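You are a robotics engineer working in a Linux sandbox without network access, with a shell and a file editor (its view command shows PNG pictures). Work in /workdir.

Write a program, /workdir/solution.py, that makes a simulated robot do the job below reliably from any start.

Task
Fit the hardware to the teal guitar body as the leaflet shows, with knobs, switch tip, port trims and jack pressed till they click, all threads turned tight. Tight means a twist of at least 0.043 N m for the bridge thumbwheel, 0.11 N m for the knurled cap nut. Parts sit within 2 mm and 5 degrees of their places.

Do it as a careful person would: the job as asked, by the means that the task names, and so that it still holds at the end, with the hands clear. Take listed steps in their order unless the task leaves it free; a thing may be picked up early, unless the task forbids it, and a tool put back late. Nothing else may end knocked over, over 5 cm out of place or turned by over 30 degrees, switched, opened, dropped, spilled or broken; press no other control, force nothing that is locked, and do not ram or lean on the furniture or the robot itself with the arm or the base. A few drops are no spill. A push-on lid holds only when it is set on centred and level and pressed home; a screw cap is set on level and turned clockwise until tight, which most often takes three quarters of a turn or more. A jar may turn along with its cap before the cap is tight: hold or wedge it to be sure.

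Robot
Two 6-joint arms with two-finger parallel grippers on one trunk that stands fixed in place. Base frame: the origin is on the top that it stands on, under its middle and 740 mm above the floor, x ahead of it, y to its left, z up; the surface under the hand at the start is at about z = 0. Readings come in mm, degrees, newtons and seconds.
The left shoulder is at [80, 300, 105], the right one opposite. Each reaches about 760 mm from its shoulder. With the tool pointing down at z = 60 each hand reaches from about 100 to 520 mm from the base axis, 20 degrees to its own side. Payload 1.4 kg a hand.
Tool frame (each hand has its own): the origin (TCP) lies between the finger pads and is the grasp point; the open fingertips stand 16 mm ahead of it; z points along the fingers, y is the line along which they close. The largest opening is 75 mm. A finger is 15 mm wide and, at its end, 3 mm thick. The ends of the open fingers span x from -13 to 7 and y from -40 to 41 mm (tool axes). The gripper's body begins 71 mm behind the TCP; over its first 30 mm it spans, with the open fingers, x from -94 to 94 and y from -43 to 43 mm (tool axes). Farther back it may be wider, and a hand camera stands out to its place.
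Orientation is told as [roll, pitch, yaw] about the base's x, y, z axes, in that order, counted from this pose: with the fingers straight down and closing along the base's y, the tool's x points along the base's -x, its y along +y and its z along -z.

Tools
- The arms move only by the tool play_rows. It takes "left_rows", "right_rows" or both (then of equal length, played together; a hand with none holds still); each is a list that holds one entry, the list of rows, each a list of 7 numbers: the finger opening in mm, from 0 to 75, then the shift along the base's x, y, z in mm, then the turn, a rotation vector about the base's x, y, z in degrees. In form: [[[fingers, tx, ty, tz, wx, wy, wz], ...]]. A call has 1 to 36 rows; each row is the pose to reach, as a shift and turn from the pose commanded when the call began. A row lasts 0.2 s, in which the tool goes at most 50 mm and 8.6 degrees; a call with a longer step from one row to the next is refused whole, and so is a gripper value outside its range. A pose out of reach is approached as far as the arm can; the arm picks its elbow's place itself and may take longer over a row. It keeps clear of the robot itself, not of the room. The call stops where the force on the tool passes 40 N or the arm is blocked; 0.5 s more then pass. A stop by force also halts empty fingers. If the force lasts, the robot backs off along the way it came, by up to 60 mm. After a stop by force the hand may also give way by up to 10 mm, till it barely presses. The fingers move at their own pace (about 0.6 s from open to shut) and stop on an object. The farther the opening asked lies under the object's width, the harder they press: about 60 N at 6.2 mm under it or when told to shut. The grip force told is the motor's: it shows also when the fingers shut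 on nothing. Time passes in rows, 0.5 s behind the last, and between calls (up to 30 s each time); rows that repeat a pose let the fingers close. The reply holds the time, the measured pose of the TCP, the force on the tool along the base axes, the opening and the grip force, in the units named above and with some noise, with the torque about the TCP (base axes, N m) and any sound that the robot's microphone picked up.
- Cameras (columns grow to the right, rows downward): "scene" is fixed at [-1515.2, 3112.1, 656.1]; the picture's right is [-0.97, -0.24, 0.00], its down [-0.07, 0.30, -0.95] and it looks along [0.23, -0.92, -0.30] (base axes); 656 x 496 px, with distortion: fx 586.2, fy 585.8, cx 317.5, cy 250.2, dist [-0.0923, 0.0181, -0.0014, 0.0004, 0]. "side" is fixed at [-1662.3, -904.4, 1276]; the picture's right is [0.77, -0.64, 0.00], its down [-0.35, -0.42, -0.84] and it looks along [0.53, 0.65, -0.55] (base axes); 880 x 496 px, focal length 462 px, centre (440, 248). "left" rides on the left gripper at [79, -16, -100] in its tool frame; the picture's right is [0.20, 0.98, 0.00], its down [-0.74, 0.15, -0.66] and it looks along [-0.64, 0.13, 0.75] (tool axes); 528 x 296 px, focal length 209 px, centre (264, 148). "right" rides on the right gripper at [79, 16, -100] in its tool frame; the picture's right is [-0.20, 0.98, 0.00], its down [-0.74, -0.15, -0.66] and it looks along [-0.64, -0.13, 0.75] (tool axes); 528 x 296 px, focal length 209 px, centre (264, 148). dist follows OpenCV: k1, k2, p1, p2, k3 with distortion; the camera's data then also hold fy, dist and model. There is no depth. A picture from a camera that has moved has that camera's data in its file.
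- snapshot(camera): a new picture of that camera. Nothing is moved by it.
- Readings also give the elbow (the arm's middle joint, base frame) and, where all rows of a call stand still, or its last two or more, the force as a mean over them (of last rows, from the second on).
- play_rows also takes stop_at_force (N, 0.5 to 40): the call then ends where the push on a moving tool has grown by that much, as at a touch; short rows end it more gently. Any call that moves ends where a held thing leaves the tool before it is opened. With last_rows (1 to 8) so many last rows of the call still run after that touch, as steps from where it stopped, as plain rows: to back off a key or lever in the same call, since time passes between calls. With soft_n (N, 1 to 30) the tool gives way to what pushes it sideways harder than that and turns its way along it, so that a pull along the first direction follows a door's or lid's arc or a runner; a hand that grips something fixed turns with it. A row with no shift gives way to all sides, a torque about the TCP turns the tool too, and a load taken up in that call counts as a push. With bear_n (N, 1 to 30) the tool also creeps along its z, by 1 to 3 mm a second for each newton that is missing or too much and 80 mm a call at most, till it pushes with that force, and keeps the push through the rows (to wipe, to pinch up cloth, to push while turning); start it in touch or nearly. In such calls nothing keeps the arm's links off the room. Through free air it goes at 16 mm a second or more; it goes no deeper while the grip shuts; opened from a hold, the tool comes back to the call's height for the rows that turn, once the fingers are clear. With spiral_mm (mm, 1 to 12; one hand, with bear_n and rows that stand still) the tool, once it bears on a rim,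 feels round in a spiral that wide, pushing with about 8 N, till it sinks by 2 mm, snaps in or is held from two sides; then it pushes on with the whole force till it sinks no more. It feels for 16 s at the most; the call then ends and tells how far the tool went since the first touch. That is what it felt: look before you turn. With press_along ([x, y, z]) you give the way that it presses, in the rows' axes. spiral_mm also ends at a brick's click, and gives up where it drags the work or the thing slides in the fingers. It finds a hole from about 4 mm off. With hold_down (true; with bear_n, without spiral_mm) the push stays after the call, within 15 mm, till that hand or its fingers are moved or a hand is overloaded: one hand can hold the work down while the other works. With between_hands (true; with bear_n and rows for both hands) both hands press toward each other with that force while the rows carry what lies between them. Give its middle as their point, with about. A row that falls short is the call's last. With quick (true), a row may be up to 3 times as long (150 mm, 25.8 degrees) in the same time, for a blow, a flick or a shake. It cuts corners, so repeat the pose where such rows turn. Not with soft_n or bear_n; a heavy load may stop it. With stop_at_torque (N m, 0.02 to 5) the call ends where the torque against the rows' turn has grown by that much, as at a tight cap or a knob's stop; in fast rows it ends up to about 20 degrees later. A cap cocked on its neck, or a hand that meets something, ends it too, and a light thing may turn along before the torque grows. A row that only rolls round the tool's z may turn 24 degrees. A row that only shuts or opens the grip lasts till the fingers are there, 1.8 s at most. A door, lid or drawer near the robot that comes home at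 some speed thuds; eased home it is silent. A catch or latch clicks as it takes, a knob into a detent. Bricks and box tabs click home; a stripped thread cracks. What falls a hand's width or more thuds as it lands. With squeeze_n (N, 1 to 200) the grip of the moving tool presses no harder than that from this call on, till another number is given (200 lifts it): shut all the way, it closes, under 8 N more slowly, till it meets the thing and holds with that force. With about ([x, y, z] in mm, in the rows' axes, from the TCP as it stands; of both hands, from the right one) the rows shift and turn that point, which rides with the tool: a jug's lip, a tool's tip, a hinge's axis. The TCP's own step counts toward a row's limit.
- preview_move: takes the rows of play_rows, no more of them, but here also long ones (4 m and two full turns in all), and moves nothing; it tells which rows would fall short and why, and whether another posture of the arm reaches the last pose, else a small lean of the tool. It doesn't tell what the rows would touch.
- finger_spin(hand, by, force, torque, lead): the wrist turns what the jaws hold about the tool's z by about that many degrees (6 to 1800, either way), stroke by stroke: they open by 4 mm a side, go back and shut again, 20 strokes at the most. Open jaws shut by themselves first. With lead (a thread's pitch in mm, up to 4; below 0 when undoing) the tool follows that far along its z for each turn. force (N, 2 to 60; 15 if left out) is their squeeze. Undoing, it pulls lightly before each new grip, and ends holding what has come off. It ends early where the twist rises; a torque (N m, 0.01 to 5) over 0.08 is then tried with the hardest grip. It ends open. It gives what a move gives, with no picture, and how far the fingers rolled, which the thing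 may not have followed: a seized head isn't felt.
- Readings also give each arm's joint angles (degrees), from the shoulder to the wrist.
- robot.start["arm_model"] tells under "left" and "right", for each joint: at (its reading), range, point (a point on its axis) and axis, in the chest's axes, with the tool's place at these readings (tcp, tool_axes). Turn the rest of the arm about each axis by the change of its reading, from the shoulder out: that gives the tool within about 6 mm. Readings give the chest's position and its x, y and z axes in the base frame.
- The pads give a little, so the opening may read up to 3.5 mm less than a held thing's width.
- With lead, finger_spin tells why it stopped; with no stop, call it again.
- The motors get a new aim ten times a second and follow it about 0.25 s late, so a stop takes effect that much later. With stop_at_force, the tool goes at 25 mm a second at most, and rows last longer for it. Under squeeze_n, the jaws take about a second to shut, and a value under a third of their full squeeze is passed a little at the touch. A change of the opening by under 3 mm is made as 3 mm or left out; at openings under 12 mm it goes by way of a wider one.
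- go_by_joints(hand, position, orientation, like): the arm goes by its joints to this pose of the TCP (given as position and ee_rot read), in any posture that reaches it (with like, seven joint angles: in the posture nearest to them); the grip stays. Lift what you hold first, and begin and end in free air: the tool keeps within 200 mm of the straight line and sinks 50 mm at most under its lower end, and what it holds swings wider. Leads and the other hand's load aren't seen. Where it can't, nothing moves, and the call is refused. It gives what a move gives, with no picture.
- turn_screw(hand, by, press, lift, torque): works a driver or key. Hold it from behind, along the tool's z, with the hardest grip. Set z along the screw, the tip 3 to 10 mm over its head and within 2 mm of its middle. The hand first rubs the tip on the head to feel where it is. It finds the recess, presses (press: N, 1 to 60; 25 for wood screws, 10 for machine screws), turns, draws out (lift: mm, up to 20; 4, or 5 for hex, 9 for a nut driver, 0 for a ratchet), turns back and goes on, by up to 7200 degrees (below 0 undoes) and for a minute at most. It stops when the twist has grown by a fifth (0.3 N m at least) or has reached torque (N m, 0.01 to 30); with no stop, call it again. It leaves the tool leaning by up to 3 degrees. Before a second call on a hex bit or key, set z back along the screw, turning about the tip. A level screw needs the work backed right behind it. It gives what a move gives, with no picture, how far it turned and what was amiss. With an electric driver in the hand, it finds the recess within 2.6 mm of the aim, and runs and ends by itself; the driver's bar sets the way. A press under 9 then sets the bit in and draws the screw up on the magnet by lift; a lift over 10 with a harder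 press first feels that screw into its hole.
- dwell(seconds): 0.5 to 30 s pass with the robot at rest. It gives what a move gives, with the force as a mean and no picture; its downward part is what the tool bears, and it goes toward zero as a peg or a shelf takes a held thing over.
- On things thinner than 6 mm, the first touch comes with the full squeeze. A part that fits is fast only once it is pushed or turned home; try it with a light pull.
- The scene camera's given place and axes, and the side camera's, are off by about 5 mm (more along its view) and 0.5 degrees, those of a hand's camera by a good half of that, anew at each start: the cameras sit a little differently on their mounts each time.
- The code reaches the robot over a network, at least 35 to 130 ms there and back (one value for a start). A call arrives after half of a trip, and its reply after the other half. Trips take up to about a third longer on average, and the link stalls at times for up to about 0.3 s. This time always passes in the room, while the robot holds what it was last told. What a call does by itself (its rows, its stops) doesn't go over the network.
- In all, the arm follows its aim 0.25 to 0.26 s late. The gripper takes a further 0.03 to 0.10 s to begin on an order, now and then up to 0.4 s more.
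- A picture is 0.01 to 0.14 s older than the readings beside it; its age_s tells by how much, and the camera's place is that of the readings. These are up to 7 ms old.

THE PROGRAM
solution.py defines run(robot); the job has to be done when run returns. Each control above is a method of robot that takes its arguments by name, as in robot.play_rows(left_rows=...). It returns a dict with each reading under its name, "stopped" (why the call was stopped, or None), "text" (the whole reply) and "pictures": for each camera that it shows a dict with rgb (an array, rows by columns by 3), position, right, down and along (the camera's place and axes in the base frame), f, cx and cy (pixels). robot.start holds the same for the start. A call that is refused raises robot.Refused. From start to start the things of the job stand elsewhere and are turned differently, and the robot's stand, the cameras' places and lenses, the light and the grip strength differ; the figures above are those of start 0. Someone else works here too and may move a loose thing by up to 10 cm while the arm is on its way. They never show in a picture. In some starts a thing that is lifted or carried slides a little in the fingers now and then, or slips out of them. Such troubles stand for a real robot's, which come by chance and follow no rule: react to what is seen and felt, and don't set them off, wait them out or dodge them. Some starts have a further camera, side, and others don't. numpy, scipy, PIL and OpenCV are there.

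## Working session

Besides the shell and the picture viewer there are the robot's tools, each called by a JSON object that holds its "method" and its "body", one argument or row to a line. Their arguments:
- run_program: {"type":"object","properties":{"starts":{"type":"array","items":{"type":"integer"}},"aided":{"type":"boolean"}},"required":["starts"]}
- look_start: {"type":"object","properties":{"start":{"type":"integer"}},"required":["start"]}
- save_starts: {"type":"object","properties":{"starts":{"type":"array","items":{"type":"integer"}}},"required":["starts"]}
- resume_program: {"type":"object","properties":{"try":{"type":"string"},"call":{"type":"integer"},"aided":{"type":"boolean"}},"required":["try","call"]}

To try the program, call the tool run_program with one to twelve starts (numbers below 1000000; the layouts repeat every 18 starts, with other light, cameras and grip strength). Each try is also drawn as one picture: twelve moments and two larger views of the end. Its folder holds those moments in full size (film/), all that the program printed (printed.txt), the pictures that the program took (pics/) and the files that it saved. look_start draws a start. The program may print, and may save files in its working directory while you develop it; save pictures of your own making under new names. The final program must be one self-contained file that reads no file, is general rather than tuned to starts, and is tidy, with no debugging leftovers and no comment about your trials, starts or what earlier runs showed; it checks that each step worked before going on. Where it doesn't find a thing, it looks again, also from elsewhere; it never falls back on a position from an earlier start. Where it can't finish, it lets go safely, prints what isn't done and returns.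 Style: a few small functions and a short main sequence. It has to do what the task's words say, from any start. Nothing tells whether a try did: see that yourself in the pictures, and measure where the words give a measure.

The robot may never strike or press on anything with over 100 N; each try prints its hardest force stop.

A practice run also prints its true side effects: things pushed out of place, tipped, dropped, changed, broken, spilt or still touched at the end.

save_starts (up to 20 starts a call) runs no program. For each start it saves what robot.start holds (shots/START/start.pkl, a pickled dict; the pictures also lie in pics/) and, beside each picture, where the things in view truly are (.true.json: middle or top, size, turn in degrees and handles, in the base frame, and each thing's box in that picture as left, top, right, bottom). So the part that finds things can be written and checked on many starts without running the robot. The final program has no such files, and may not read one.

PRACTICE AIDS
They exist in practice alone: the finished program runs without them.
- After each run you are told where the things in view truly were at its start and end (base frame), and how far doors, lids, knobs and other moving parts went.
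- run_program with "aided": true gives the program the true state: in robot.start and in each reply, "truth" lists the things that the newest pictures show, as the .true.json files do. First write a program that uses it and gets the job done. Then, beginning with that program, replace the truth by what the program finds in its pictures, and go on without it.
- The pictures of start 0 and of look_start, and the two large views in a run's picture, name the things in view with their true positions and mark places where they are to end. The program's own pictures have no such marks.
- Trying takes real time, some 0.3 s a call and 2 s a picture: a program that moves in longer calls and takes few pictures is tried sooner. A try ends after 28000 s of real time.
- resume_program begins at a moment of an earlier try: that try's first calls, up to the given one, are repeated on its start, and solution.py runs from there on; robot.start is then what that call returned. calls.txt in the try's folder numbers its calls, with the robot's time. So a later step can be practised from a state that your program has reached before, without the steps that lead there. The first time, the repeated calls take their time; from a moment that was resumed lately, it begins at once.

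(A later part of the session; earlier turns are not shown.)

```bash
cd /workdir && cat src/p5_scene.py
```

```text
# ------------------------------------------------------------------------------------ the bench

CORNER, EXTENT = np.array([-300, -1150]), np.array([1250, 2300])
FREE_RADIUS = 440
SIGHT = 500  # how far off a part can be made out
SURE = 0.7   # the share of its edges that proves a thing
FIXTURES = [drum(0, 0, 55, [0, 60], None), drum(0, 0, 32, [0, 800], None),
            *[piece for y in (300, -300) for piece in (block(60, y, 40, 105, 5, [0, 58], None),
                                                       drum(60, y, 55, [0, 165], None))]]


def cells(size):
    """The middles of the bench's cells of this size, as rows along x."""
    return (CORNER + size * (grid(*map(np.arange, EXTENT // size)) + 0.5)).reshape(*EXTENT // size, 2)


def disc(radius):
    return cv2.getStructuringElement(cv2.MORPH_ELLIPSE, (2 * radius + 1,) * 2)


class Terrain:
    """The heights of everything on the bench, with three widths of margin around it."""
    NARROW, WIDE, VERY_WIDE = range(3)

    def __init__(self, walls, solids):
        heights = np.kron(walls, np.ones((5, 5), np.float32))
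        for points in sorted(solids, key=lambda points: points[:, 2].max()):
            paint(heights, (points[:, 1::-1] - CORNER[::-1]) / 2, float(points[:, 2].max()))
        heights = np.maximum(heights, np.kron(walls, np.ones((5, 5), np.float32)))
        self.maps = [cv2.dilate(heights, disc(radius)) for radius in (1, 4, 20)]

    def clearance(self, points, margin):
        """How high the lowest of each set of points is above what lies under it."""
        index = np.clip((points[..., :2] - CORNER) // 2, 0, EXTENT // 2 - 1).astype(int)
        return (points[..., 2] - self.maps[margin][index[..., 0], index[..., 1]]).min(-1)


@dataclass(eq=False)
class Thing:
    """Something on the bench. Things that ride on one another share a place; loose parts have a rest."""
    kind: Kind
    place: Place
    offset: np.ndarray
    rest: Rest = None
    shape: list = None

    @property
    def pose(self):
        return self.place.pose @ self.offset


def clash(first, second):
    """Whether two things would stand on much the same ground, so that one of them is mistaken."""
    hulls = [hull_of(carry(thing.pose, thing.kind.points)[:, :2]) for thing in (first, second)]
    return (cv2.intersectConvexConvex(*hulls)[0] > 0.3 * min(map(cv2.contourArea, hulls))
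            or first.kind is second.kind and norm(step_to(first.pose, second.pose)[:2]) < 18)


def model_of(things):
    things = sorted(things, key=lambda thing: thing.kind is BODY or -thing.pose[2, 3] - thing.kind.height)
    return [(thing.shape or thing.kind.shape, thing.pose) for thing in things]


def things_at(rest, level):
    """The thing that rests at a level pose, and what it carries."""
    place = Place(level)
    riders = [Thing(kind, place, offset, UPRIGHTS[kind]) for kind, offset in PEGS if rest.kind is BOARD]
    return [Thing(rest.kind, place, rest.pose, rest), *riders]


def match_model(view, model, frame, doubt, reach=10):
    """Finds a model near where it is expected, given the doubt about the camera's pose."""
    distance, angle = 3 * doubt
    start = slide(view, model, frame[:3, 3], int(min(reach + view.f * np.radians(angle), 36)))
    lever = distance + np.radians(angle) * norm(frame[:3, 3] - view.camera[:3, 3])
    spread = 10 + lever, 10 + lever, 1 + lever, 0.3 + angle, 0.3 + angle, 3 + angle
    return fit(view, model, frame, spread, (10, 7, 5, 3, 2, 1.5) if angle > 1.5 else (4, 3, 2, 1.5, 1.5), start)


def seek_body(view, model, doubt):
    """Finds the guitar body anywhere in a picture, by what breaks its lacquer; gives its pose and the match."""
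    teal = view.teal() & (view.hidden == 0)
    if teal.sum() < 1500:
        return np.eye(4), Match(np.eye(4))
    middle = view.on_level(np.median(np.argwhere(teal), 0)[::-1], BODY_TOP)
    pixels = view.project(middle + raised_to(grid(*[np.arange(-360, 361, 4)] * 2), 0))
    image = np.where(view.shows(pixels), view.at(teal, pixels) * 2 - 1, 0).astype(np.float32).reshape(181, 181)
    trials = []
    for yaw in range(0, 360, 6):
        pattern = np.zeros((101, 101), np.float32)
        for shape, T in model[::-1]:
            for piece in shape[::-1]:
                paint(pattern, carry(flat(yaw=yaw) @ T, piece.points)[:, 1::-1] / 4 + 50.5, 0.3 if piece is BODY.shape[-1] else -1)
        _, score, _, at = cv2.minMaxLoc(cv2.matchTemplate(image, pattern, cv2.TM_CCORR))
        trials.append((score, flat(*middle + (4 * at[1] - 160, 4 * at[0] - 160, 0), yaw)))
    doubt = np.maximum(doubt, (1, 0.6))
    return max(((T, match_model(view, moved(T, model), T, doubt)) for _, T in sorted(trials, key=lambda t: -t[0])[:3]),
               key=lambda found: found[1].support * min(found[1].count, 300))


def blobs(view, known):
    """The outlines of the whole, unexplained patches on the bench top; no part is green."""
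    green = cv2.dilate(np.uint8(cv2.GaussianBlur(view.colour[..., 1], (0, 0), 1) < -0.22), disc(3))
    odd = cv2.morphologyEx(np.uint8(~view.bare) & ~green & ~view.shadow(known, 2), cv2.MORPH_CLOSE, disc(1))
    by_bench = cv2.dilate(np.uint8(view.bare), disc(2))
    for outline in cv2.findContours(odd & ~view.hidden, cv2.RETR_EXTERNAL, cv2.CHAIN_APPROX_NONE)[0]:
        pixels = outline[:, 0] + 0.5
        if (cv2.contourArea(outline) > 25 and view.at(by_bench, pixels).mean() > 0.25
                and view.shows(pixels[:, None] + grid((-1, 1), (-1, 1)), 1).all()):
            yield hull_of((pixels[:, None] + grid((-0.2, 0.2), (-0.2, 0.2))).reshape(-1, 2))


def middle_of(hull):
    moments = cv2.moments(hull)
    return np.array([moments['m10'], moments['m01']]) / moments['m00']


def cover_with(view, hull, rest):
    """Lays a resting thing over a patch in all its turns; gives the overlaps and level poses, best first."""
    points = np.vstack([carry(thing.offset, thing.kind.points) for thing in things_at(rest, np.eye(4))])
    z, area, trials = points[:, 2].max() / 2, cv2.contourArea(hull), []
    middle = view.on_level(middle_of(hull), z)
    for yaw in np.arange(0, 360 / rest.turns, 5) if rest.turns < ROUND else [0]:
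        level = flat(*middle[:2], 0, yaw)
        for _ in range(2):
            outline = hull_of(view.project(carry(level, points)))
            if not 0.4 < cv2.contourArea(outline) / area < 2.5:
                break
            level = pose(middle - view.on_level(middle_of(outline), z)) @ level
        else:
            common = cv2.intersectConvexConvex(outline, hull)[0]
            trials.append((common / (area + cv2.contourArea(outline) - common), level))
    return sorted(trials, key=lambda trial: -trial[0])


def identify(view, hull, rests):
    """The things that a patch shows, or none."""
    best, found = 0.3, []
    if norm(view.on_level(middle_of(hull), 10) - view.camera[:3, 3]) > SIGHT - 20:
        return found
    patch = np.zeros_like(view.hidden)
    paint(patch, hull, 1)
    colour, glare = view.colour[patch > 0].mean(0), (view.rgb[patch > 0, 1] > 235).mean()
    for rest in rests:
        likeness = np.exp(-0.5 * norm((colour - COLOURS[rest.kind]) / (0.6, 0.2, 0.22 + glare)) ** 4)
        for overlap, level in cover_with(view, hull, rest)[:1] if likeness > best else []:
            for turn in (0, 180)[:(overlap > 0.5) * (1 + (rest.turns == 1))]:
                things = things_at(rest, level @ flat(yaw=turn))
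                model = model_of(things)
                start = slide(view, model, level[:3, 3], 2 + int(np.sqrt(cv2.contourArea(hull)) * (1 - overlap)))
                match = fit(view, model, level, (9, 9, 0.01, 0.01, 0.01, 6), (4, 3, 2, 1.5), start)
                note('cand', rest.kind.name, rest.turns, level[:2, 3], overlap, match.support, match.count, likeness, colour)  # dev
                if likeness * overlap * match.support > best:
                    best, found = likeness * overlap * match.support, things_at(rest, match.move @ things[0].place.pose)
                    found[0].place.merit = best
    return found


class Scene:
    """What is known of the bench: the things on it, and where its top is bare."""

    def __init__(self, gauges):
        self.gauges, self.things, self.empty_pegs = gauges, [], []
        self.bare = np.zeros(EXTENT // 10, bool)

    def find(self, kind):
        return [thing for thing in self.things if thing.kind is kind]

    def loose(self, kind):
        return [thing for thing in self.find(kind) if thing.rest]

    def remove(self, things):
        self.things = [thing for thing in self.things if thing not in things]

    def take(self, thing):
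        """Notes that a thing was picked up."""
        self.remove([thing])
        self.empty_pegs += [peg[1, 3] for _, peg in PEGS if np.array_equal(peg, thing.offset)]

    def lacking(self, kind):
        return len(self.find(kind)) < STOCK.get(kind, sum(rider is kind for rider, _ in PEGS))

    def group(self, place):
        return [thing for thing in self.things if thing.place is place]

    def without(self, view, place):
        """A view that leaves out all but what is at a place."""
        return view.behind(model_of(thing for thing in self.things if thing.place is not place))

    def sight(self, arm, view, place, level, match, seen):
        """Takes in that a picture shows a place at match.move @ level; only a clear sighting proves that it has moved far."""
        level = match.move @ level
        sighting = arm.joints, arm.ways, inv(level) @ view.camera, arm.gauge.weight(match)
        surprise, group = arm.gauge.surprise((place, *sighting)), self.group(place)
        note('sight', group[-1].kind.name, match.support, match.count, surprise, step_to(place.pose, level))  # dev
        if surprise > 6:
            if match.support < (SURE * (norm(step_to(place.pose, level)[:2]) > 12) if group[0].rest else 0.55):
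                return
            place = Place(flat(*level[:2, 3], place.first[2, 3], yaw_of(level)))
            for thing in group:
                thing.place = place
        arm.gauge.sightings.append((place, *sighting))
        place.merit, seen[place] = max(place.merit, 0.3), match.support

    def check_place(self, arm, view, place, seen):
        """Looks for the things of a place near where they are expected."""
        model, own, loose = model_of(self.group(place)), self.without(view, place), self.group(place)[0].rest
        farthest, fewest = (SIGHT, 20) if loose else (650, 150)
        if norm(place.pose[:3, 3] - view.camera[:3, 3]) < farthest and len(own.edges(model)[0]) >= fewest:
            match = match_model(own, model, place.pose, arm.gauge.camera_doubt(arm.joints))
            faint = loose and match.support > 0.3 and view.stands_out(moved(match.move, model)) > 0.6
            if (match.support > 0.45 or faint) and match.count >= fewest:
                self.sight(arm, view, place, place.pose, match, seen)
            else:  # dev
                note('unmatched', self.group(place)[-1].kind.name, match.support, match.count, view.stands_out(moved(match.move, model)))  # dev

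    def check_body(self, arm, view, seen):
        """Looks for the body where it is expected, then all over the picture."""
        model = [(BODY.shape, np.eye(4))]
        for body in self.find(BODY):
            self.check_place(arm, view, body.place, seen)
            model = moved(inv(body.pose), model_of(self.group(body.place)))
        if not seen:
            level, match = seek_body(view, model, arm.gauge.camera_doubt(arm.joints))
            if match.support > 0.55 and match.count > 220:
                self.things = self.things or [Thing(BODY, Place(level), np.eye(4))]
                self.sight(arm, view, self.find(BODY)[0].place, level, match, seen)

    def refine(self, arm, view, rounds=1):
        adjust(self.gauges, rounds)
        view.camera = arm.camera

    def update(self, arm, view):
        """Learns all that a picture shows, and refines the gauges by it; gives how well each place shows."""
        seen = {}
        self.check_body(arm, view, seen)
        self.refine(arm, view, 2)
        if arm.gauge.camera_doubt(arm.joints)[1] < 0.75:
            for place in dict.fromkeys(thing.place for thing in self.things if thing.rest):
                self.check_place(arm, view, place, seen)
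            self.refine(arm, view)
            self.forget(view, seen)
            self.discover(arm, view, seen)
            self.refine(arm, view)
            self.map_bare(view)
        return seen

    def forget(self, view, seen):
        """Doubts, and in the end forgets, the things in whose place a picture shows the bare bench."""
        for thing in [thing for thing in self.things if thing.rest and thing.place not in seen]:
            covered = view.shadow(model_of([thing]), 0) > 0
            if covered.sum() > 60 and view.shows(view.project(carry(thing.pose, thing.kind.points))).all():
                thing.place.merit *= 0.25 if view.bare[covered].mean() > 0.8 else 1
                if view.bare[covered].mean() > 0.8: note('gone', thing.kind.name, thing.pose[:2, 3], thing.place.merit)  # dev
        self.remove([thing for thing in self.things if thing.place.merit < 0.07])

    def admit(self, arm, view, things, seen):
        """Takes in newly identified things, unless something surer is known to lie there."""
        place = things[0].place
        match = match_model(view, model_of(things), place.pose, arm.gauge.camera_doubt(arm.joints), 1)
        rivals = [thing for thing in self.things if thing.rest and clash(thing, things[0])]
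        if match.support < 0.33 or any(seen.get(rival.place, 0) > match.support - 0.07 for rival in rivals):
            return
        for rival in rivals:
            rival.place.merit *= 0.9
        if all(rival.place.merit < place.merit or self.group(rival.place)[0].rest is things[0].rest for rival in rivals):
            note('new', things[0].kind.name, place.pose[:2, 3], yaw_of(place.pose), place.merit)  # dev
            self.remove([thing for rival in rivals for thing in self.group(rival.place)])
            self.things += things[:1] + [rider for rider in things[1:] if rider.offset[1, 3] not in self.empty_pegs]
            self.sight(arm, view, place, place.pose, match, seen)

    def discover(self, arm, view, seen):
        """Takes in what is new in a picture."""
        known = model_of(thing for thing in self.things if seen.get(thing.place, 0) >= SURE or not thing.rest)
        rests = [rest for rest in RESTS if rest.kind in STOCK or self.find(BOARD) and self.lacking(rest.kind)]
        for hull in blobs(view, known):
            self.bare &= norm(cells(10) - view.on_level(middle_of(hull), 0)[:2]) >= 16 * (cv2.contourArea(hull) > 60)
            if things := identify(view, hull, rests):
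                self.admit(arm, view, things, seen)

    def map_bare(self, view):
        """The bench counts as bare where a picture shows it, and right around the known things."""
        points, known = raised_to(cells(10), 0), [(FIXTURES, np.eye(4)), *model_of(self.things)]
        pixels, depths, beside = view.project(points), view.depth(points), np.zeros(self.bare.shape, np.uint8)
        for solid in solids_of(known):
            paint(beside, (solid[:, 1::-1] - CORNER[::-1]) / 10, 1, 3)
        shown, explained = (view.at(cv2.erode(np.uint8(mask), disc(1)), pixels) > 0
                            for mask in (view.bare, view.bare | view.shadow(known, 3)))
        self.bare |= (shown | explained & (beside > 0)) & view.shows(pixels) & (depths > 50) & (depths < 650)

    def islands(self):
        """The patches that were never seen bare, short of those too large for a part."""
        _, labels, sizes, _ = cv2.connectedComponentsWithStats(cv2.morphologyEx(
            (~self.bare).astype(np.uint8), cv2.MORPH_OPEN, np.ones((2, 2))), connectivity=4)
        return [cells(10)[labels == k] for k in range(1, len(sizes)) if max(sizes[k, 2:4]) < 34]

    def terrain(self, others=()):
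        """Where the top was never seen bare, out of the arms' free ground, something tall is assumed; past its rim, a wall."""
        near = np.min([norm(cells(10) - shoulder[:2, 3]) for shoulder in SHOULDERS.values()], 0) < FREE_RADIUS
        unknown = cv2.medianBlur(np.uint8(~self.bare & ~near), 5)
        bench = np.zeros_like(unknown)
        paint(bench, np.argwhere(unknown == 0)[:, ::-1] + 0.5, 1)
        walls = np.minimum(90 + 20 * cv2.distanceTransform(unknown, cv2.DIST_L2, 3), 300)
        walls += np.minimum(60 * cv2.distanceTransform(1 - bench, cv2.DIST_L2, 3), 600)
        return Terrain(unknown * walls, [*solids_of([(FIXTURES, np.eye(4)), *model_of(self.things)]), *others])
```

```bash
cd /workdir && cat src/p6_arm.py src/p7_cell.py
```

```text
# ------------------------------------------------------------------------------------ the arms

SOFTNESS = np.array([0.13, 0.13, 0.13, 3.3, 3.3, 3.3])   # degrees that each joint yields to 1 N m
UNREAD_FLEX = 0.15                                       # mm that the tool seems to sink under 1 N
LIFTS = np.outer((0, 5, 10, 16, 24, 35, 50), (0, -1, 0, 0, 0, 0))
SWERVES = np.random.default_rng(0).normal((0, -20, 0, 0, 0, 0), (20, 20, 25, 25, 20, 30), (200, 6))
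DETOURS = [*LIFTS, *sorted(SWERVES, key=norm)]           # how far the joints leave the straight way at its middle
ALONG = np.linspace(0, 1, 80)
BENT = np.maximum(LOWEST, (-180, -180, 27, -180, -180, -180))   # the lower limits, with the elbow never straight


# The robot's left half, as its controller keeps off it: boxes with a round margin.
TRUNK = [((61, 208, 15), (61, 392, 15), 49), ((60, 300, 0), (60, 300, 129), 60),
         ((0, 0, 0), (0, 0, 900), 31), ((0, 0, 6), (0, 0, 6), 57)]


def off_trunk(points):
    """How far each set of points is from the robot's trunk."""
    points = np.where([0, 1, 0], abs(points), points)
    return np.min([norm(points - points.clip(least, most)).min(-1) - margin for least, most, margin in TRUNK], 0)


def read_pose(reply, name):
    T = flat(*reply[name + '_position'])
    T[:3, :3] = Rotation.from_euler('xyz', reply[name + '_ee_rot'], degrees=True).as_matrix()
    return T @ DOWN


def camera_pose(picture):
    T = flat(*picture['position'])
    T[:3, :3] = Rotation.from_matrix(np.array([picture[axis] for axis in ('right', 'down', 'along')]).T).as_matrix()
    return T


@dataclass
class Load:
    """A part taken up from a rest; hold is its pose in the tool's frame, felt tells if a touch has confirmed that."""
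    rest: Rest
    hold: np.ndarray
    width: float
    felt: bool = False

    @property
    def kind(self):
        return self.rest.kind


class Arm:
    """One arm. All poses that it takes and gives are true ones, as far as the gauge and the last look tell."""

    def __init__(self, robot, name):
        self.robot, self.name, self.side = robot, name, 1 if name == 'left' else -1
        mount = inv(read_pose(robot.start, name)) @ camera_pose(robot.start['pictures'][name])
        self.gauge = Gauge(SHOULDERS[name], mount)
        self.joints, self.ways, self.correction = np.zeros(6), np.zeros(6), np.eye(4)
        self.opening, self.load, self.clicks, self.cast = 75, None, 0, np.array([4.75, 0, 0])
        self.last_goal, self.shunned = np.zeros(6), []
        self.take(robot.start)

    def take(self, reply):
        self.reading, self.gap = read_pose(reply, self.name), reply[self.name + '_finger_gap']
        self.force, self.moment = np.array(reply[self.name + '_ft_force']), np.array(reply[self.name + '_moment'])
        self.clicks += any(sound in str(reply.get('heard')) for sound in ('snap', 'click'))
        self.went_by(solve_joints(inv(self.gauge.shoulder) @ self.reading))

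    def went_by(self, joints):
        """Follows which side of its play each joint is on."""
        self.ways, self.joints = np.clip(self.ways + (joints - self.joints) / 0.12, -1, 1), joints

    @property
    def tool(self):
        return self.correction @ self.gauge.frames(self.joints, self.ways)[-1, 0]

    @property
    def camera(self):
        return self.tool @ self.gauge.mount

    @property
    def part(self):
        return self.tool @ self.load.hold

    def view(self):
        """A new picture, with the hand itself left out."""
        view = View(self.robot.snapshot(camera=self.name)['pictures'][self.name], self.camera)
        if len(self.gauge.finger_sightings) < 8 and not self.load:
            self.see_fingers(view)
        view = view.behind([(hand_shape(self.gap), self.tool)], 2 if self.gauge.finger_sightings else 8)
        self.cast = view.balance(self.cast)
        return view

    def see_fingers(self, view):
        """Learns how the camera sits on the hand."""
        model = [(hand_shape(self.gap), self.tool)]
        match = fit(view, model, view.camera, (3, 3, 5, 0.3, 0.3, 0.3), (9, 6, 4, 3, 2, 1.5))
        note('fingers', match.support, match.count, twist(inv(view.camera) @ match.move @ view.camera))  # dev
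        if match.support > 0.5:
            self.gauge.finger_sightings.append((inv(match.move @ self.tool) @ view.camera, self.gauge.weight(match)))
            if not self.gauge.sightings:
                adjust([self.gauge], 3)
            view.camera = self.camera

    def play(self, steps, **options):
        """Plays shifts and turns from where the tool is; gives the reply."""
        rows = [[float(self.opening), *map(float, step)] for step in steps]
        try:
            reply = self.robot.play_rows(**{self.name + '_rows': [rows]}, **options)
        except self.robot.Refused as refusal:
            raise Trouble(f'a move was refused: {refusal}') from refusal
        self.take(reply)
        return reply

    def steps_by(self, path):
        return [step_to(self.reading, T) for T in self.gauge.shoulder @ chain(path)[-1]]

    def joints_for(self, tools):
        """The readings at which the tool will have these poses when it comes straight from here."""
        tools = inv(self.correction) @ tools
        ways = np.clip(self.ways + (self.gauge.joints_for(tools, self.ways) - self.joints) / 0.12, -1, 1)
        return self.gauge.joints_for(tools, ways)

    def reach(self, tool, pace=12, **options):
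        """Goes straight to a pose, by pace mm a row; gives the reply."""
        joints = self.joints_for(tool)
        if self.gauge.room(joints)[0] < 0:
            raise Trouble('a pose is out of reach')
        step = self.steps_by(joints)[0]
        count = int(min(max(norm(step[:3]) / pace, norm(step[3:]) / 5), 34)) + 1
        return self.play([step * min(k / count, 1) for k in range(1, count + 2)], **options)

    def rise(self, height):
        """Moves the command straight up or down, also while the tool presses on something."""
        self.check(self.reach(flat(z=height) @ self.tool, 6))

    def push(self, distance, lag=0, give=3.3):
        """Lowers the tool by distance, or until its lag behind the command has grown to give; gives the lag."""
        end = self.tool[2, 3] - distance
        while (left := self.tool[2, 3] - end) > 0.5 and lag < give - 0.7:
            step = max(min(left + 0.4, give - lag), 1.5)
            lag += step - self.tool[2, 3]
            self.rise(-step)
            lag = max(lag + self.tool[2, 3], -1)
            note('push', step, 'left', self.tool[2, 3] - end, 'lag', lag, self.force)  # dev
        return lag

    def strained(self, tool, point, force):
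        """The command under which the tool, held up in a pose, presses straight down at a point with a force."""
        joints = self.gauge.joints_for(inv(self.correction) @ tool, self.ways)[0]
        frames = self.gauge.frames(joints)[:6, 0]
        axes = np.einsum('jab,jb->ja', frames[:, :3, :3], AXES)
        joints = joints + SOFTNESS * (np.cross(point - frames[:, :3, 3], (0, 0, -force / 1000)) * axes).sum(1)
        return self.gauge.shoulder @ chain(joints)[-1][0]

    def press(self, point, most):
        """Presses down at a point, harder where nothing gives, up to a force or a click; then eases off."""
        start, clicks, force, command = self.tool, self.clicks, 7, self.reading

        def aim(height, push):
            target = self.strained(flat(z=self.tool[2, 3] - start[2, 3] + height) @ start, point, push)
            self.check(self.play([step_to(command, target) * share for share in (0.3, 0.6, 0.9, 1, 1)]))
            return target

        for _ in range(14):
            height = self.tool[2, 3]
            command = aim(-0.7, force)
            stalled = height - self.tool[2, 3] < 1.4
            note('press', force, self.tool[2, 3] - start[2, 3], step_to(start, self.tool)[:2], self.force, self.clicks - clicks)  # dev
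            if self.clicks > clicks or self.force[2] > 33 or stalled and force >= most:
                break
            force += 5 * stalled
        aim(1 + UNREAD_FLEX * force, 0)

    def settle(self, tool, tolerance=0.5, tries=5):
        """Goes to a pose and corrects till it is there."""
        size = np.inf
        for _ in range(tries):
            miss = step_to(self.tool, tool)
            before, size = size, norm(miss * (1, 1, 0.6, 0.8, 0.8, 0.8))
            if size < tolerance:
                break
            if size > max(4, 0.75 * before):
                raise Trouble(f'the {self.name} hand is held up')
            self.check(self.reach(stepped(self.tool, miss * (1 if size > 2 else 0.7))))

    def grip(self, opening, **options):
        self.opening = opening
        return self.play([np.zeros(6)], **options)

    def check(self, reply):
        if 'out of reach' in reply['text']:
            self.shunned.append(self.last_goal)
            raise Trouble(f'the {self.name} arm fell short')
        if reply['stopped']:
            raise Trouble(f"the {self.name} arm was stopped: {reply['stopped']}")
        if self.load and self.gap < self.load.width - 4:
            raise Trouble(f'the {self.load.kind.name} slipped out')

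    def above(self, joints, height):
        """The posture higher up: straight up where the arm can, else by its shoulder."""
        joints = np.ravel(joints)
        tool = self.gauge.frames(joints)[-1, 0]
        straight = self.gauge.joints_for(flat(z=height) @ tool)[0]
        lift = np.degrees(height / norm(tool[:2, 3] - self.gauge.shoulder[:2, 3]))
        return straight if self.gauge.room(straight) > 2 else joints - (0, lift, 0, 0, 0, 0)

    def clearances(self, terrain, joints, gaps, margin=Terrain.NARROW, loaded=True):
        """For each posture: how high the fingers with their load, and the rest of the arm, are above the terrain,
        and how far the hand is from the trunk."""
        frames, read = self.gauge.frames(joints), self.gauge.shoulder @ chain(joints)[-1]
        fingers, palm = finger_points(*np.ravel(gaps)), palm_points(-16 * self.side)
        aloof = off_trunk(read[:, None, :3, 3]) - 100
        close = read[aloof < 130]
        aloof[aloof < 130] = np.minimum(off_trunk(carry(close, fingers[::7])), off_trunk(carry(close, palm)) + 3)
        if self.load and loaded:
            fingers = np.vstack([fingers, carry(self.load.hold, self.load.kind.points[::3])])
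        links = np.concatenate([carry(frames[2], np.linspace(0, (245, 0, 60), 7)), carry(frames[4], [(0, 0, 0)])], 1)
        return (terrain.clearance(carry(frames[-1], fingers), margin),
                np.minimum(terrain.clearance(carry(frames[-1], palm), Terrain.WIDE),
                           terrain.clearance(links, Terrain.VERY_WIDE) - 40), aloof)

    def ways_to(self, goal):
        """Rows of joint angles that lead to a goal, each with the size of its detour; the straighter ones first."""
        ends, offsets = np.array([self.joints, goal]), self.gauge.state[0]
        least = np.minimum(np.maximum(BENT, LOWEST - offsets) + 3, ends.min(0))
        most = np.maximum(np.minimum(HIGHEST, HIGHEST - offsets) - 3, ends.max(0))
        for detour in DETOURS:
            share = ALONG ** 2 * (3 - 2 * ALONG) if detour.any() else ALONG
            arch = np.minimum(1.2 * np.sin(np.pi * ALONG), 1)
            path = np.clip(self.joints + np.outer(share, goal - self.joints) + np.outer(arch, detour), least, most)
            if chain(path * (0, 1, 1, 1, 1, 1))[4][8:-8, 0, 3].min() > 40:
                yield path, norm(detour)

    def path_to(self, terrain, goal, margin=25):
        """A way by the joints that keeps clear of everything, with no more of a detour than it needs."""
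        best, lowest = None, np.inf
        for path, detour in self.ways_to(goal):
            clear = np.array(self.clearances(terrain, path, max(self.gap, self.opening), Terrain.WIDE))
            first, last = clear[:, :1] - 4, clear[:, -1:] - 4
            needed = np.minimum(margin, np.minimum(first.clip(-4) + 150 * ALONG, last.clip(-4) + 150 * (1 - ALONG)))
            lack = (needed - clear).clip(0, 60).sum()
            if (clear > np.minimum(first, last).clip(None, 8)).all() and lack + 0.3 * detour < lowest:
                best, lowest = path, lack + 0.3 * detour
            if lack == 0:
                break
        if best is None:
            self.shunned.append(goal)
            raise Trouble('no free way was found')
        return best

    def follow(self, path, **options):
        """Moves along rows of joint angles, or till it is stopped; gives the last reply."""
        tools = chain(path)[-1]
        steps = twist(inv(tools[:-1]) @ tools[1:])
        rows = np.r_[0, np.cumsum(np.maximum(norm(steps[:, :3]) / 36, norm(steps[:, 3:]) / 6.8) + 1e-6)]
        count = int(rows[-1]) + 3
        at = np.interp(np.arange(1, count + 1), [0, 2, count - 2, count], [0, 1, rows[-1] - 1, rows[-1]]
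                       if count > 4 else np.array([0, 2, count - 2, count]) * rows[-1] / count)
        path = np.array([np.interp(at, rows, column) for column in path.T]).T
        for part in np.array_split(path, count // 23 + 1):
            steps = self.steps_by(part)
            for joints in part[:-1]:
                self.went_by(joints)
            reply = self.play([steps[0] / 2, *steps, steps[-1]], **options)
            if reply['stopped'] or 'out of reach' in reply['text']:
                break
        return reply

    def travel(self, terrain, goal):
        self.correction, self.last_goal = np.eye(4), goal
        self.check(self.follow(self.path_to(terrain, goal)))

    def pass_through(self, tools, **options):
        """Moves through a row of poses near the place last looked at; gives the last reply."""
        return self.follow(np.array([self.joints, *self.gauge.joints_for(inv(self.correction) @ tools, self.ways)]), **options)

    def lift(self, height):
        self.check(self.reach(self.correction @ self.gauge.frames(self.above(self.joints, height))[-1, 0]))

    def outlines(self):
        """The arm as solids that the other one has to keep off."""
        frames = self.gauge.frames(self.joints)[:, 0]
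        box = grid(*[(-45, 45)] * 3)
        return [carry(frames[-1], np.vstack([palm_points(0), finger_points(75)])),
                *[np.vstack([a[:3, 3] + box, b[:3, 3] + box]) for a, b in zip(frames[1:4], frames[2:5])]]


# ------------------------------------------------------------------------------------ looking around

SURVEY_CELLS = raised_to(grid(np.arange(40, 720, 25), np.arange(-1000, 1001, 25)), 10)


def near(T, radius):
    return ramp(norm(SURVEY_CELLS[:, :2] - T[:2, 3]), radius + 25, radius - 25)


def outlooks(arm, count=900):
    """Tool poses from which to look around, how well each shows each cell of the bench, and how fresh it is."""
    random, tools, covers = np.random.default_rng(0), [], []
    view = View(arm.robot.start['pictures'][arm.name], arm.gauge.mount).behind([(hand_shape(12), np.eye(4))], 14)
    while len(tools) < count:
        swing, radius, z, turn, tilt, bank = random.uniform((-70, 200, 120, -100, -35, -25), (100, 520, 260, 100, 30, 25))
        base = arm.gauge.shoulder @ flat(yaw=swing * arm.side)
        tool = aimed((*carry(base, (radius, 0, 0))[:2], z), swing * arm.side + turn, tilt, bank)
        if room_in(solve_joints(inv(arm.gauge.shoulder) @ tool)) > 8:
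            view.camera = tool @ arm.gauge.mount
            rays = SURVEY_CELLS - view.camera[:3, 3]
            shown = view.shows(view.project(SURVEY_CELLS), 22) & (view.depth(SURVEY_CELLS) > 50)
            tools.append(tool)
            covers.append(shown * ramp(norm(rays), 540, 260) * ramp(-rays[:, 2] / norm(rays), 0.3, 0.6))
    return np.array(tools), np.array(covers, np.float32), np.ones(count)


class Cell:
    """Both arms and what they know of the bench. One arm works at a time, the other is parked."""

    def __init__(self, robot):
        self.arms = [Arm(robot, name) for name in SHOULDERS]
        self.scene = Scene([arm.gauge for arm in self.arms])
        self.outlooks = {arm: outlooks(arm) for arm in self.arms}
        self.unseen, self.parked, self.fitted = np.ones(len(SURVEY_CELLS)), set(), {}

    @property
    def body(self):
        return self.scene.find(BODY)[0]

    @property
    def clicks(self):
        return sum(arm.clicks for arm in self.arms)

    def terrain(self, arm):
        """What an arm has to keep clear of, with the other one where it is parked."""
        return self.scene.terrain([solid for other in self.parked - {arm} for solid in other.outlines()])

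    def park(self, arm):
        if arm not in self.parked:
            arm.travel(self.terrain(arm), np.array([100 * arm.side, 0, 90, 70, 0, 0]))
            self.parked.add(arm)

    def travel(self, arm, joints):
        for other in self.arms:
            if other is not arm:
                self.park(other)
        self.parked.discard(arm)
        arm.travel(self.terrain(arm), joints)

    def look(self, arm):
        """Takes a picture and learns all that it shows; gives the view and the places seen."""
        arm.correction = np.eye(4)
        view = arm.view()
        around = view.behind([(arm.load.kind.shape, arm.part)], 5) if arm.load else view
        seen = self.scene.update(arm, around)
        view.camera = arm.camera
        note('look', arm.name, arm.joints, arm.gauge.camera_doubt(arm.joints), len(seen))  # dev
        dump(self, arm, view)  # dev
        return view, seen

    def look_out(self, arm, worth, least=0):
        """Looks from an outlook that is near and worth much, and more than least; gives the view."""
        tools, covers, fresh = self.outlooks[arm]
        joints, worth = arm.gauge.joints_for(tools), worth * fresh
        order = np.argsort(-worth * np.sqrt(arm.gauge.camera_doubt(joints)[1]) / (200 + norm(joints - arm.joints)))[:200]
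        clear = np.min(arm.clearances(self.terrain(arm), joints[order], 75, Terrain.WIDE), 0)
        for best in order[(clear > 55) & (arm.gauge.room(joints[order]) > 3) & (worth[order] > least)][:5]:
            fresh[best] *= 0.2
            try:
                arm.opening = arm.opening if arm.load else 75 if len(arm.gauge.finger_sightings) < 4 else 12
                self.travel(arm, joints[best])
            except Trouble:
                continue
            view, _ = self.look(arm)
            self.unseen *= 1 - 0.95 * covers[best]
            return view
        return None

    def look_at(self, arm, wanted, least=0):
        return self.look_out(arm, self.outlooks[arm][1] @ wanted, least)

    def find_body(self):
        teal = np.zeros(len(SURVEY_CELLS))
        for arm in [self.arms[k // 3 % 2] for k in range(18)]:
            view = self.look_at(arm, (self.unseen + 0.1) * (SURVEY_CELLS[:, 0] > 150) + 20 * teal)
            if self.scene.find(BODY):
                return arm
            if view:
                pixels = view.project(SURVEY_CELLS)
                teal = np.where(view.shows(pixels), view.at(view.teal(), pixels), teal)
        raise Trouble('the guitar body was not found')

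    def sweep(self, arm, wanted, least, done=lambda: False):
        """Looks over those of the wanted cells that were not seen lately."""
        for _ in range(14):
            if done() or not self.look_at(arm, self.unseen * wanted, least):
                break

    def study_islands(self, done, around, radius):
        """Looks at each unexplained patch within a radius so that all of it is in the picture."""
        tried = np.zeros((0, 2))
        while not done() and len(tried) < 16:
            choices = []
            for island in self.scene.islands():
                tries = (norm(tried - island.mean(0)) < 50).sum()
                wanted = (norm(SURVEY_CELLS[:, None, :2] - island).min(1) < 20) & (near(around, radius + 40) > 0)
                for arm in self.arms if tries < 3 and wanted.any() else []:
                    worth = self.outlooks[arm][1][:, wanted].min(1)
                    urge = worth.max() * min(len(island), 12) * 0.3 ** tries * (1 if arm in self.parked else 2)
                    choices.append((urge, arm, worth, island.mean(0)))
            if not choices:
                break
            _, arm, worth, middle = max(choices, key=lambda choice: choice[0])
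            note('island', middle, worth.max())  # dev
            tried = np.vstack([tried, middle])
            self.look_out(arm, worth ** 2)

    def survey(self):
        """Finds the body, gauges each arm by it, and looks the bench over."""
        first = self.find_body()
        self.unseen[:] = 1
        for arm in sorted(self.arms, key=lambda arm: arm is not first):
            for _ in range(10):
                if sum(sighting[0] is self.body.place for sighting in arm.gauge.sightings) < 5:
                    self.look_at(arm, near(self.body.pose, 130))
            self.sweep(arm, near(self.body.pose, 680) * (0.2 + 0.8 * (SURVEY_CELLS[:, 1] * arm.side > 0)), 5)
        self.study_islands(lambda: not any(map(self.scene.lacking, STOCK)), self.body.pose, 900)

    def look_around(self, around, radius, done=lambda: False):
        """Looks anew at the bench within a radius of a pose, and at its unexplained patches."""
        self.unseen[:] = 1
        for arm in sorted(self.arms, key=lambda arm: (arm in self.parked, -arm.side * around[1, 3])):
            self.sweep(arm, near(around, radius), 4, done)
        self.study_islands(done, around, radius)

    def search(self, kind, around):
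        """Makes sure that a loose thing of a kind is known: if none is, looks in ever wider circles around a pose."""
        for radius in (130, 330, 1500):
            if not self.scene.loose(kind):
                self.look_around(around, radius, lambda: bool(self.scene.loose(kind)))
        if not self.scene.loose(kind):
            raise Trouble(f'no {kind.name} was found')
```

```bash
cd /workdir && cat src/p8a_plan.py src/p9_main.py
```

```text
# ------------------------------------------------------------------------------------ planning

TILTS = (0, 7, 14, 21, 28, 34, 39, 43, 47, 50, 54, -10, -20, -28, -35, -41)
SKEWS = (15, -15, 28, -28, 38, -38, 50, -50, 62, -62)   # closing fingers turn a flat-sided part by this much
NO_WAY = 1e6


def turned(T, turns):
    return np.array([T @ flat(yaw=yaw) for yaw in np.arange(turns) * 360 / turns])


def opened(width, by):
    return np.minimum(width + by, 75)


def holds_of(grips, lying=np.eye(4), skew=0):
    """The ways to hold a resting part: its poses in the tool's frame, its widths there, and their costs."""
    rows = [(inv(aimed(grip.point, grip.heading + skew, tilt) @ flat(-np.clip(tilt / 4, -4, 4.5), 0, -FINGERTIP)) @ lying,
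             grip.width, grip.cost) for grip in grips for tilt in TILTS]
    return [np.array(column) for column in zip(*rows)]


def costs_at(arm, terrain, tools, gaps, headroom):
    """How hard it is for an arm to be at each of these poses, and above them, with the fingers at these openings."""
    joints, higher = (arm.gauge.joints_for(flat(z=z) @ tools) for z in (0, headroom))
    room, lean = np.minimum(arm.gauge.room(joints), arm.gauge.room(higher)), 180 - tilt_of(tools)
    fingers, palm, aloof = arm.clearances(terrain, joints, gaps, loaded=False)
    snug = terrain.clearance(carry(tools, finger_points(gaps[-1] + 6)[::2]), Terrain.NARROW) < -1.5
    return (0.3 * lean + 0.02 * lean ** 2 + 70 * ramp(room, 18, 0) ** 2 + 30 * snug + 40 * ramp(palm, 25, 0)
            + 150 * ramp(aloof, 28, -2) ** 2 + sum(80 * np.exp(-(norm(joints - goal) / 20) ** 2) for goal in arm.shunned)
            + NO_WAY * ((room < 1.5) | (fingers < -1.5) | (palm < 3) | (aloof < -2)))


def costs_of(arm, terrain, parts, holds, widths, opens, headroom=12):
    """The costs of having a part at each of these poses in each of these holds, with the fingers opened by so much."""
    tools = parts[:, None] @ inv(holds)
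    costs = np.full(tools.shape[:2], NO_WAY)
    likely = (tilt_of(tools) > 118) & (abs(tools[..., 2, 1]) < 0.2) & (room_in(solve_joints(inv(arm.gauge.base) @ tools)) > 1)
    for width in set(widths):
        if (index := likely & (widths == width)).any():
            costs[index] = costs_at(arm, terrain, tools[index], opened(width, np.array(opens)), headroom)
    return costs


def slant_of(arm, parts, holds):
    """How flatly the hand's camera looks at a held part: run over drop."""
    rays = (parts[:, None] @ inv(holds) @ arm.gauge.mount - parts[:, None])[..., :3, 3]
    return norm(rays[..., :2]) / np.maximum(rays[..., 2], 20)


def free_stops(terrain, rest):
    """Poses in which a part could rest on the bench with room for the fingers, in all turns at each spot."""
    spots = raised_to(grid(np.arange(60, 500, 36), np.arange(-720, 721, 36)), 0)
    around = raised_to(grid(*[np.linspace(-1, 1, 7)] * 2), 0)
    around = around[norm(around) < 1.1] * (rest.kind.radius + 14)
    spots = spots[terrain.clearance(spots[:, None] + around, Terrain.WIDE) > -0.5]
    spots = spots[np.random.default_rng(0).permutation(len(spots))[:110]]
    return np.concatenate([turned(flat(*spot), ROUND) @ rest.pose for spot in spots])


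@dataclass
class Plan:
    """A move of a thing by an arm: the open tool's pose in the thing's frame, the load, and where that goes."""
    cost: float
    arm: Arm
    thing: Thing
    stance: np.ndarray
    gap: float
    load: Load
    target: np.ndarray = None
    direct: bool = False

    def to(self, targets, costs, direct):
        return replace(self, cost=self.cost + costs.min(), target=targets[costs.argmin()], direct=direct)


def plans_to_take(arm, terrain, thing, skews=()):
    """For each hold the easiest way to take a thing in it, as yet with nowhere to go."""
    rest, doubt, options = thing.rest, 200 * ramp(thing.place.merit, 0.3, 0.1), []
    sources = turned(thing.pose @ inv(rest.pose), rest.turns) @ rest.pose
    holds, widths, extras = holds_of(rest.grips, rest.pose)
    for skew in (0, *skews):
        loose, by = holds_of(rest.grips, rest.pose, skew)[0], 75 if skew else 13
        slewing = 80 + 2 * abs(skew) + 2 * widths * abs(np.tan(np.radians(skew))) if skew else 0
        costs, gaps = costs_of(arm, terrain, sources, loose, widths, [by]) + extras + slewing + doubt, opened(widths, by)
        stances = inv(thing.pose) @ sources[costs.argmin(0)] @ inv(loose)
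        options.append([Plan(cost, arm, thing, stance, gap, Load(rest, hold, width))
                        for cost, stance, gap, hold, width in zip(costs.min(0), stances, gaps, holds, widths)])
    return [min(plans, key=lambda plan: plan.cost) for plans in zip(*options)]


def plans_by_stops(terrains, things, puts):
    """Moves to spots from where a part is brought on more easily; puts holds each arm's costs of that for each hold."""
    rest = things[0].rest
    stops, (holds, widths, extras) = free_stops([*terrains.values()][0], rest), holds_of(rest.grips, rest.pose)

    @cache
    def at_stops(arm, index):
        return costs_of(arm, terrains[arm], stops, holds[[index]], widths[[index]], [13])[:, 0]

    onward = np.min([at_stops(arm, index) + extras[index] + costs[index]
                     for arm, costs in puts.items() for index in np.argsort(costs)[:12]], 0)
    onward = np.tile(onward.reshape(-1, rest.turns, ROUND // rest.turns).min(1), rest.turns).ravel()
    onward += 60 + 25 * ramp(stops[:, 0, 3], 150, 60)
    for arm, terrain in terrains.items():
        for thing in things:
            takes = plans_to_take(arm, terrain, thing, SKEWS * (rest.turns == 2))
            yield from (takes[index].to(stops, at_stops(arm, index) + onward, False)
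                        for index in np.argsort([plan.cost for plan in takes])[:16] if takes[index].cost < NO_WAY)


def plan_move(cell, things, goals, headroom, any_grip=False):
    """The easiest move that takes one of these parts, which rest alike, to one of the goals or else on the way there."""
    holds, widths, extras = holds_of(things[0].rest.grips, things[0].rest.pose)
    terrains = {arm: cell.terrain(arm) for arm in cell.arms}
    barred = NO_WAY * (extras >= OFF_CENTRE) * (not any_grip)
    puts = {arm: 1.5 * costs_of(arm, terrains[arm], goals, holds, widths, (4, 9), headroom) + barred
            + 35 * np.maximum(slant_of(arm, goals, holds) - 0.84, 0) for arm in cell.arms}
    plans = [plan.to(goals, costs, True) for arm in cell.arms for thing in things
             for plan, costs in zip(plans_to_take(arm, terrains[arm], thing), puts[arm].T)]
    if min(plan.cost for plan in plans) > 110:
        plans += plans_by_stops(terrains, things, {arm: costs.min(0) for arm, costs in puts.items()})
    return min(plans, key=lambda plan: plan.cost)


def cost_to_take(cell, thing):
    return min(plan.cost for arm in cell.arms for plan in plans_to_take(arm, cell.terrain(arm), thing))


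SWEEP, RUN_UP = 80, 22   # how far a held ring sweeps sideways, and how far it first slides in lengthwise


def plan_sweep(cell, thing):
    """The move of a pickup ring to beside a small part, from where its long side can sweep that within reach."""
    terrain, radius, goals = cell.scene.terrain(), thing.kind.radius, []
    for side in (1, -1):
        lane = grid(np.arange(-50 - radius, SWEEP + radius, 5), side * np.arange(12, -80 - RUN_UP, -5), [0])
        goals += [turned(way @ flat(-27 - radius, (-33 - RUN_UP) * side, 3), 2) for way in turned(thing.pose, ROUND)
                  if carry(way, (SWEEP, 0, 0))[0] > 60
                  and terrain.clearance(carry(way, lane[norm(lane) > radius + 6]), Terrain.NARROW) > -1
                  and cost_to_take(cell, *things_at(thing.rest, way @ flat(SWEEP - 4))) < 150]
    plan = goals and plan_move(cell, cell.scene.loose(RING), np.concatenate(goals), 25, any_grip=True)
    if not plan or plan.cost >= NO_WAY:
        raise Trouble(f'a {thing.kind.name} is out of reach')
    return plan


def plan_aside(cell, arm):
    """A near pose on the bench in which the held part can be put down."""
    terrain = cell.terrain(arm)
    stops = free_stops(terrain, arm.load.rest)
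    costs = costs_of(arm, terrain, stops, arm.load.hold[None], np.array([arm.load.width]), [13])[:, 0]
    return stops[np.argmin(costs + 0.1 * norm(stops[:, :3, 3] - arm.part[:3, 3]))]


STRIDE = 4   # degrees between neighbouring stances


def stances(cell, T, grip, by):
    """For each arm and tilt: the tool's poses for a grip, clockwise round the upright axis of T, and their costs."""
    holds, widths, _ = holds_of([grip])
    parts = turned(T, 360 // STRIDE)[::-1]
    for arm in cell.arms:
        costs = costs_of(arm, cell.terrain(arm), parts, holds, widths, [by])
        yield from ((arm, parts @ inv(hold), column) for hold, column in zip(holds, costs.T))


def plan_tap(cell, top):
    """The arm and the tool's pose with which the shut fingers best press on a point."""
    arm, tools, costs = min(stances(cell, top, Grip((0, 0, 1), 0, 0), 0), key=lambda stance: stance[2].min())
    if costs.min() >= NO_WAY:
        raise Trouble('there is no room to press')
    return arm, tools[costs.argmin()]


def plan_stroke(cell, thing):
    """The arm and the row of tool poses that make the longest easy stroke on a nut."""
    runs = []
    for arm, tools, costs in stances(cell, thing.pose, thing.kind.grips[0], 9):
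        for first in range(len(costs)):
            index = np.arange(first, first + 200 // STRIDE) % len(costs)
            index = index[:np.argmax(np.r_[costs[index], NO_WAY] > 150)]
            runs.append((np.sum(1 / (1 + costs[index] / 60)), arm, tools[index]))
    _, arm, tools = max(runs, key=lambda run: run[0])
    if len(tools) < 5:
        raise Trouble(f'there is no room to turn the {thing.kind.name}')
    return arm, tools


# ------------------------------------------------------------------------------------ the job

PICKUP_SEATS = [Seat(kind, None, flat(*at, -10, 90), 10, 2.5, Fitting) for kind, at in zip((BLACK, SILVER), CAVITIES)]
PANEL_SEAT = Seat(PANEL, None, flat(*SLOT, -18), 18, 2.5, Fitting)
SEATS = [
    *PICKUP_SEATS,
    *[Seat(RING, seat, flat(z=10), seat.kind.height - 10, 2.5, Fitting) for seat in PICKUP_SEATS],
    Seat(TAILPIECE, None, flat(0, STUDS[0][1], 3.3, 90), 16.7, 2.5, Fitting),
    *[Seat(NUT, None, flat(*at, 11.2), 8.8, 7.4, Thread) for at in STUDS],
    *[Seat(WHEEL, None, flat(*at, 2.2), 17.8, 5.5, Thread) for at in POSTS],
    Seat(BRIDGE, None, flat(0, POSTS[0][1], 7.8, 90), 12.2, 2.5, Fitting),
    PANEL_SEAT,
    Seat(TIP, PANEL_SEAT, flat(*LEVER, 28), 9, 6.3, PushFit),
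    *[Seat(KNOB, PANEL_SEAT, flat(*at, 22.3), 12.4, 9.4, PushFit) for at in SHAFTS],
    Seat(JACK, None, flat(*JACK_HOLE, -21), 21, 14, PushFit, 6),
    Seat(LARGE_TRIM, None, flat(*LARGE_PORT, -12), 12, 9, PushFit, 5),
    *[Seat(SMALL_TRIM, None, flat(*at, -12), 12, 9, PushFit, 5) for at in SMALL_PORTS]]


def run(robot):
    cell, unsure = Cell(robot), []
    try:
        cell.survey()
        gather(cell)
        for seat in SEATS:
            if not fit_part(cell, seat):
                unsure.append(seat.kind.name)
    except Trouble as trouble:
        print(f'Stopped: {trouble}.')
    for arm in cell.arms:
        free_hand(cell, arm)
        with suppress(Trouble):
            cell.park(arm)
    undone = [seat.kind.name for seat in SEATS if seat not in cell.fitted]
    print(f"Not fitted: {', '.join(undone) or 'nothing'}. Fitted but not confirmed: {', '.join(unsure) or 'nothing'}.")
```

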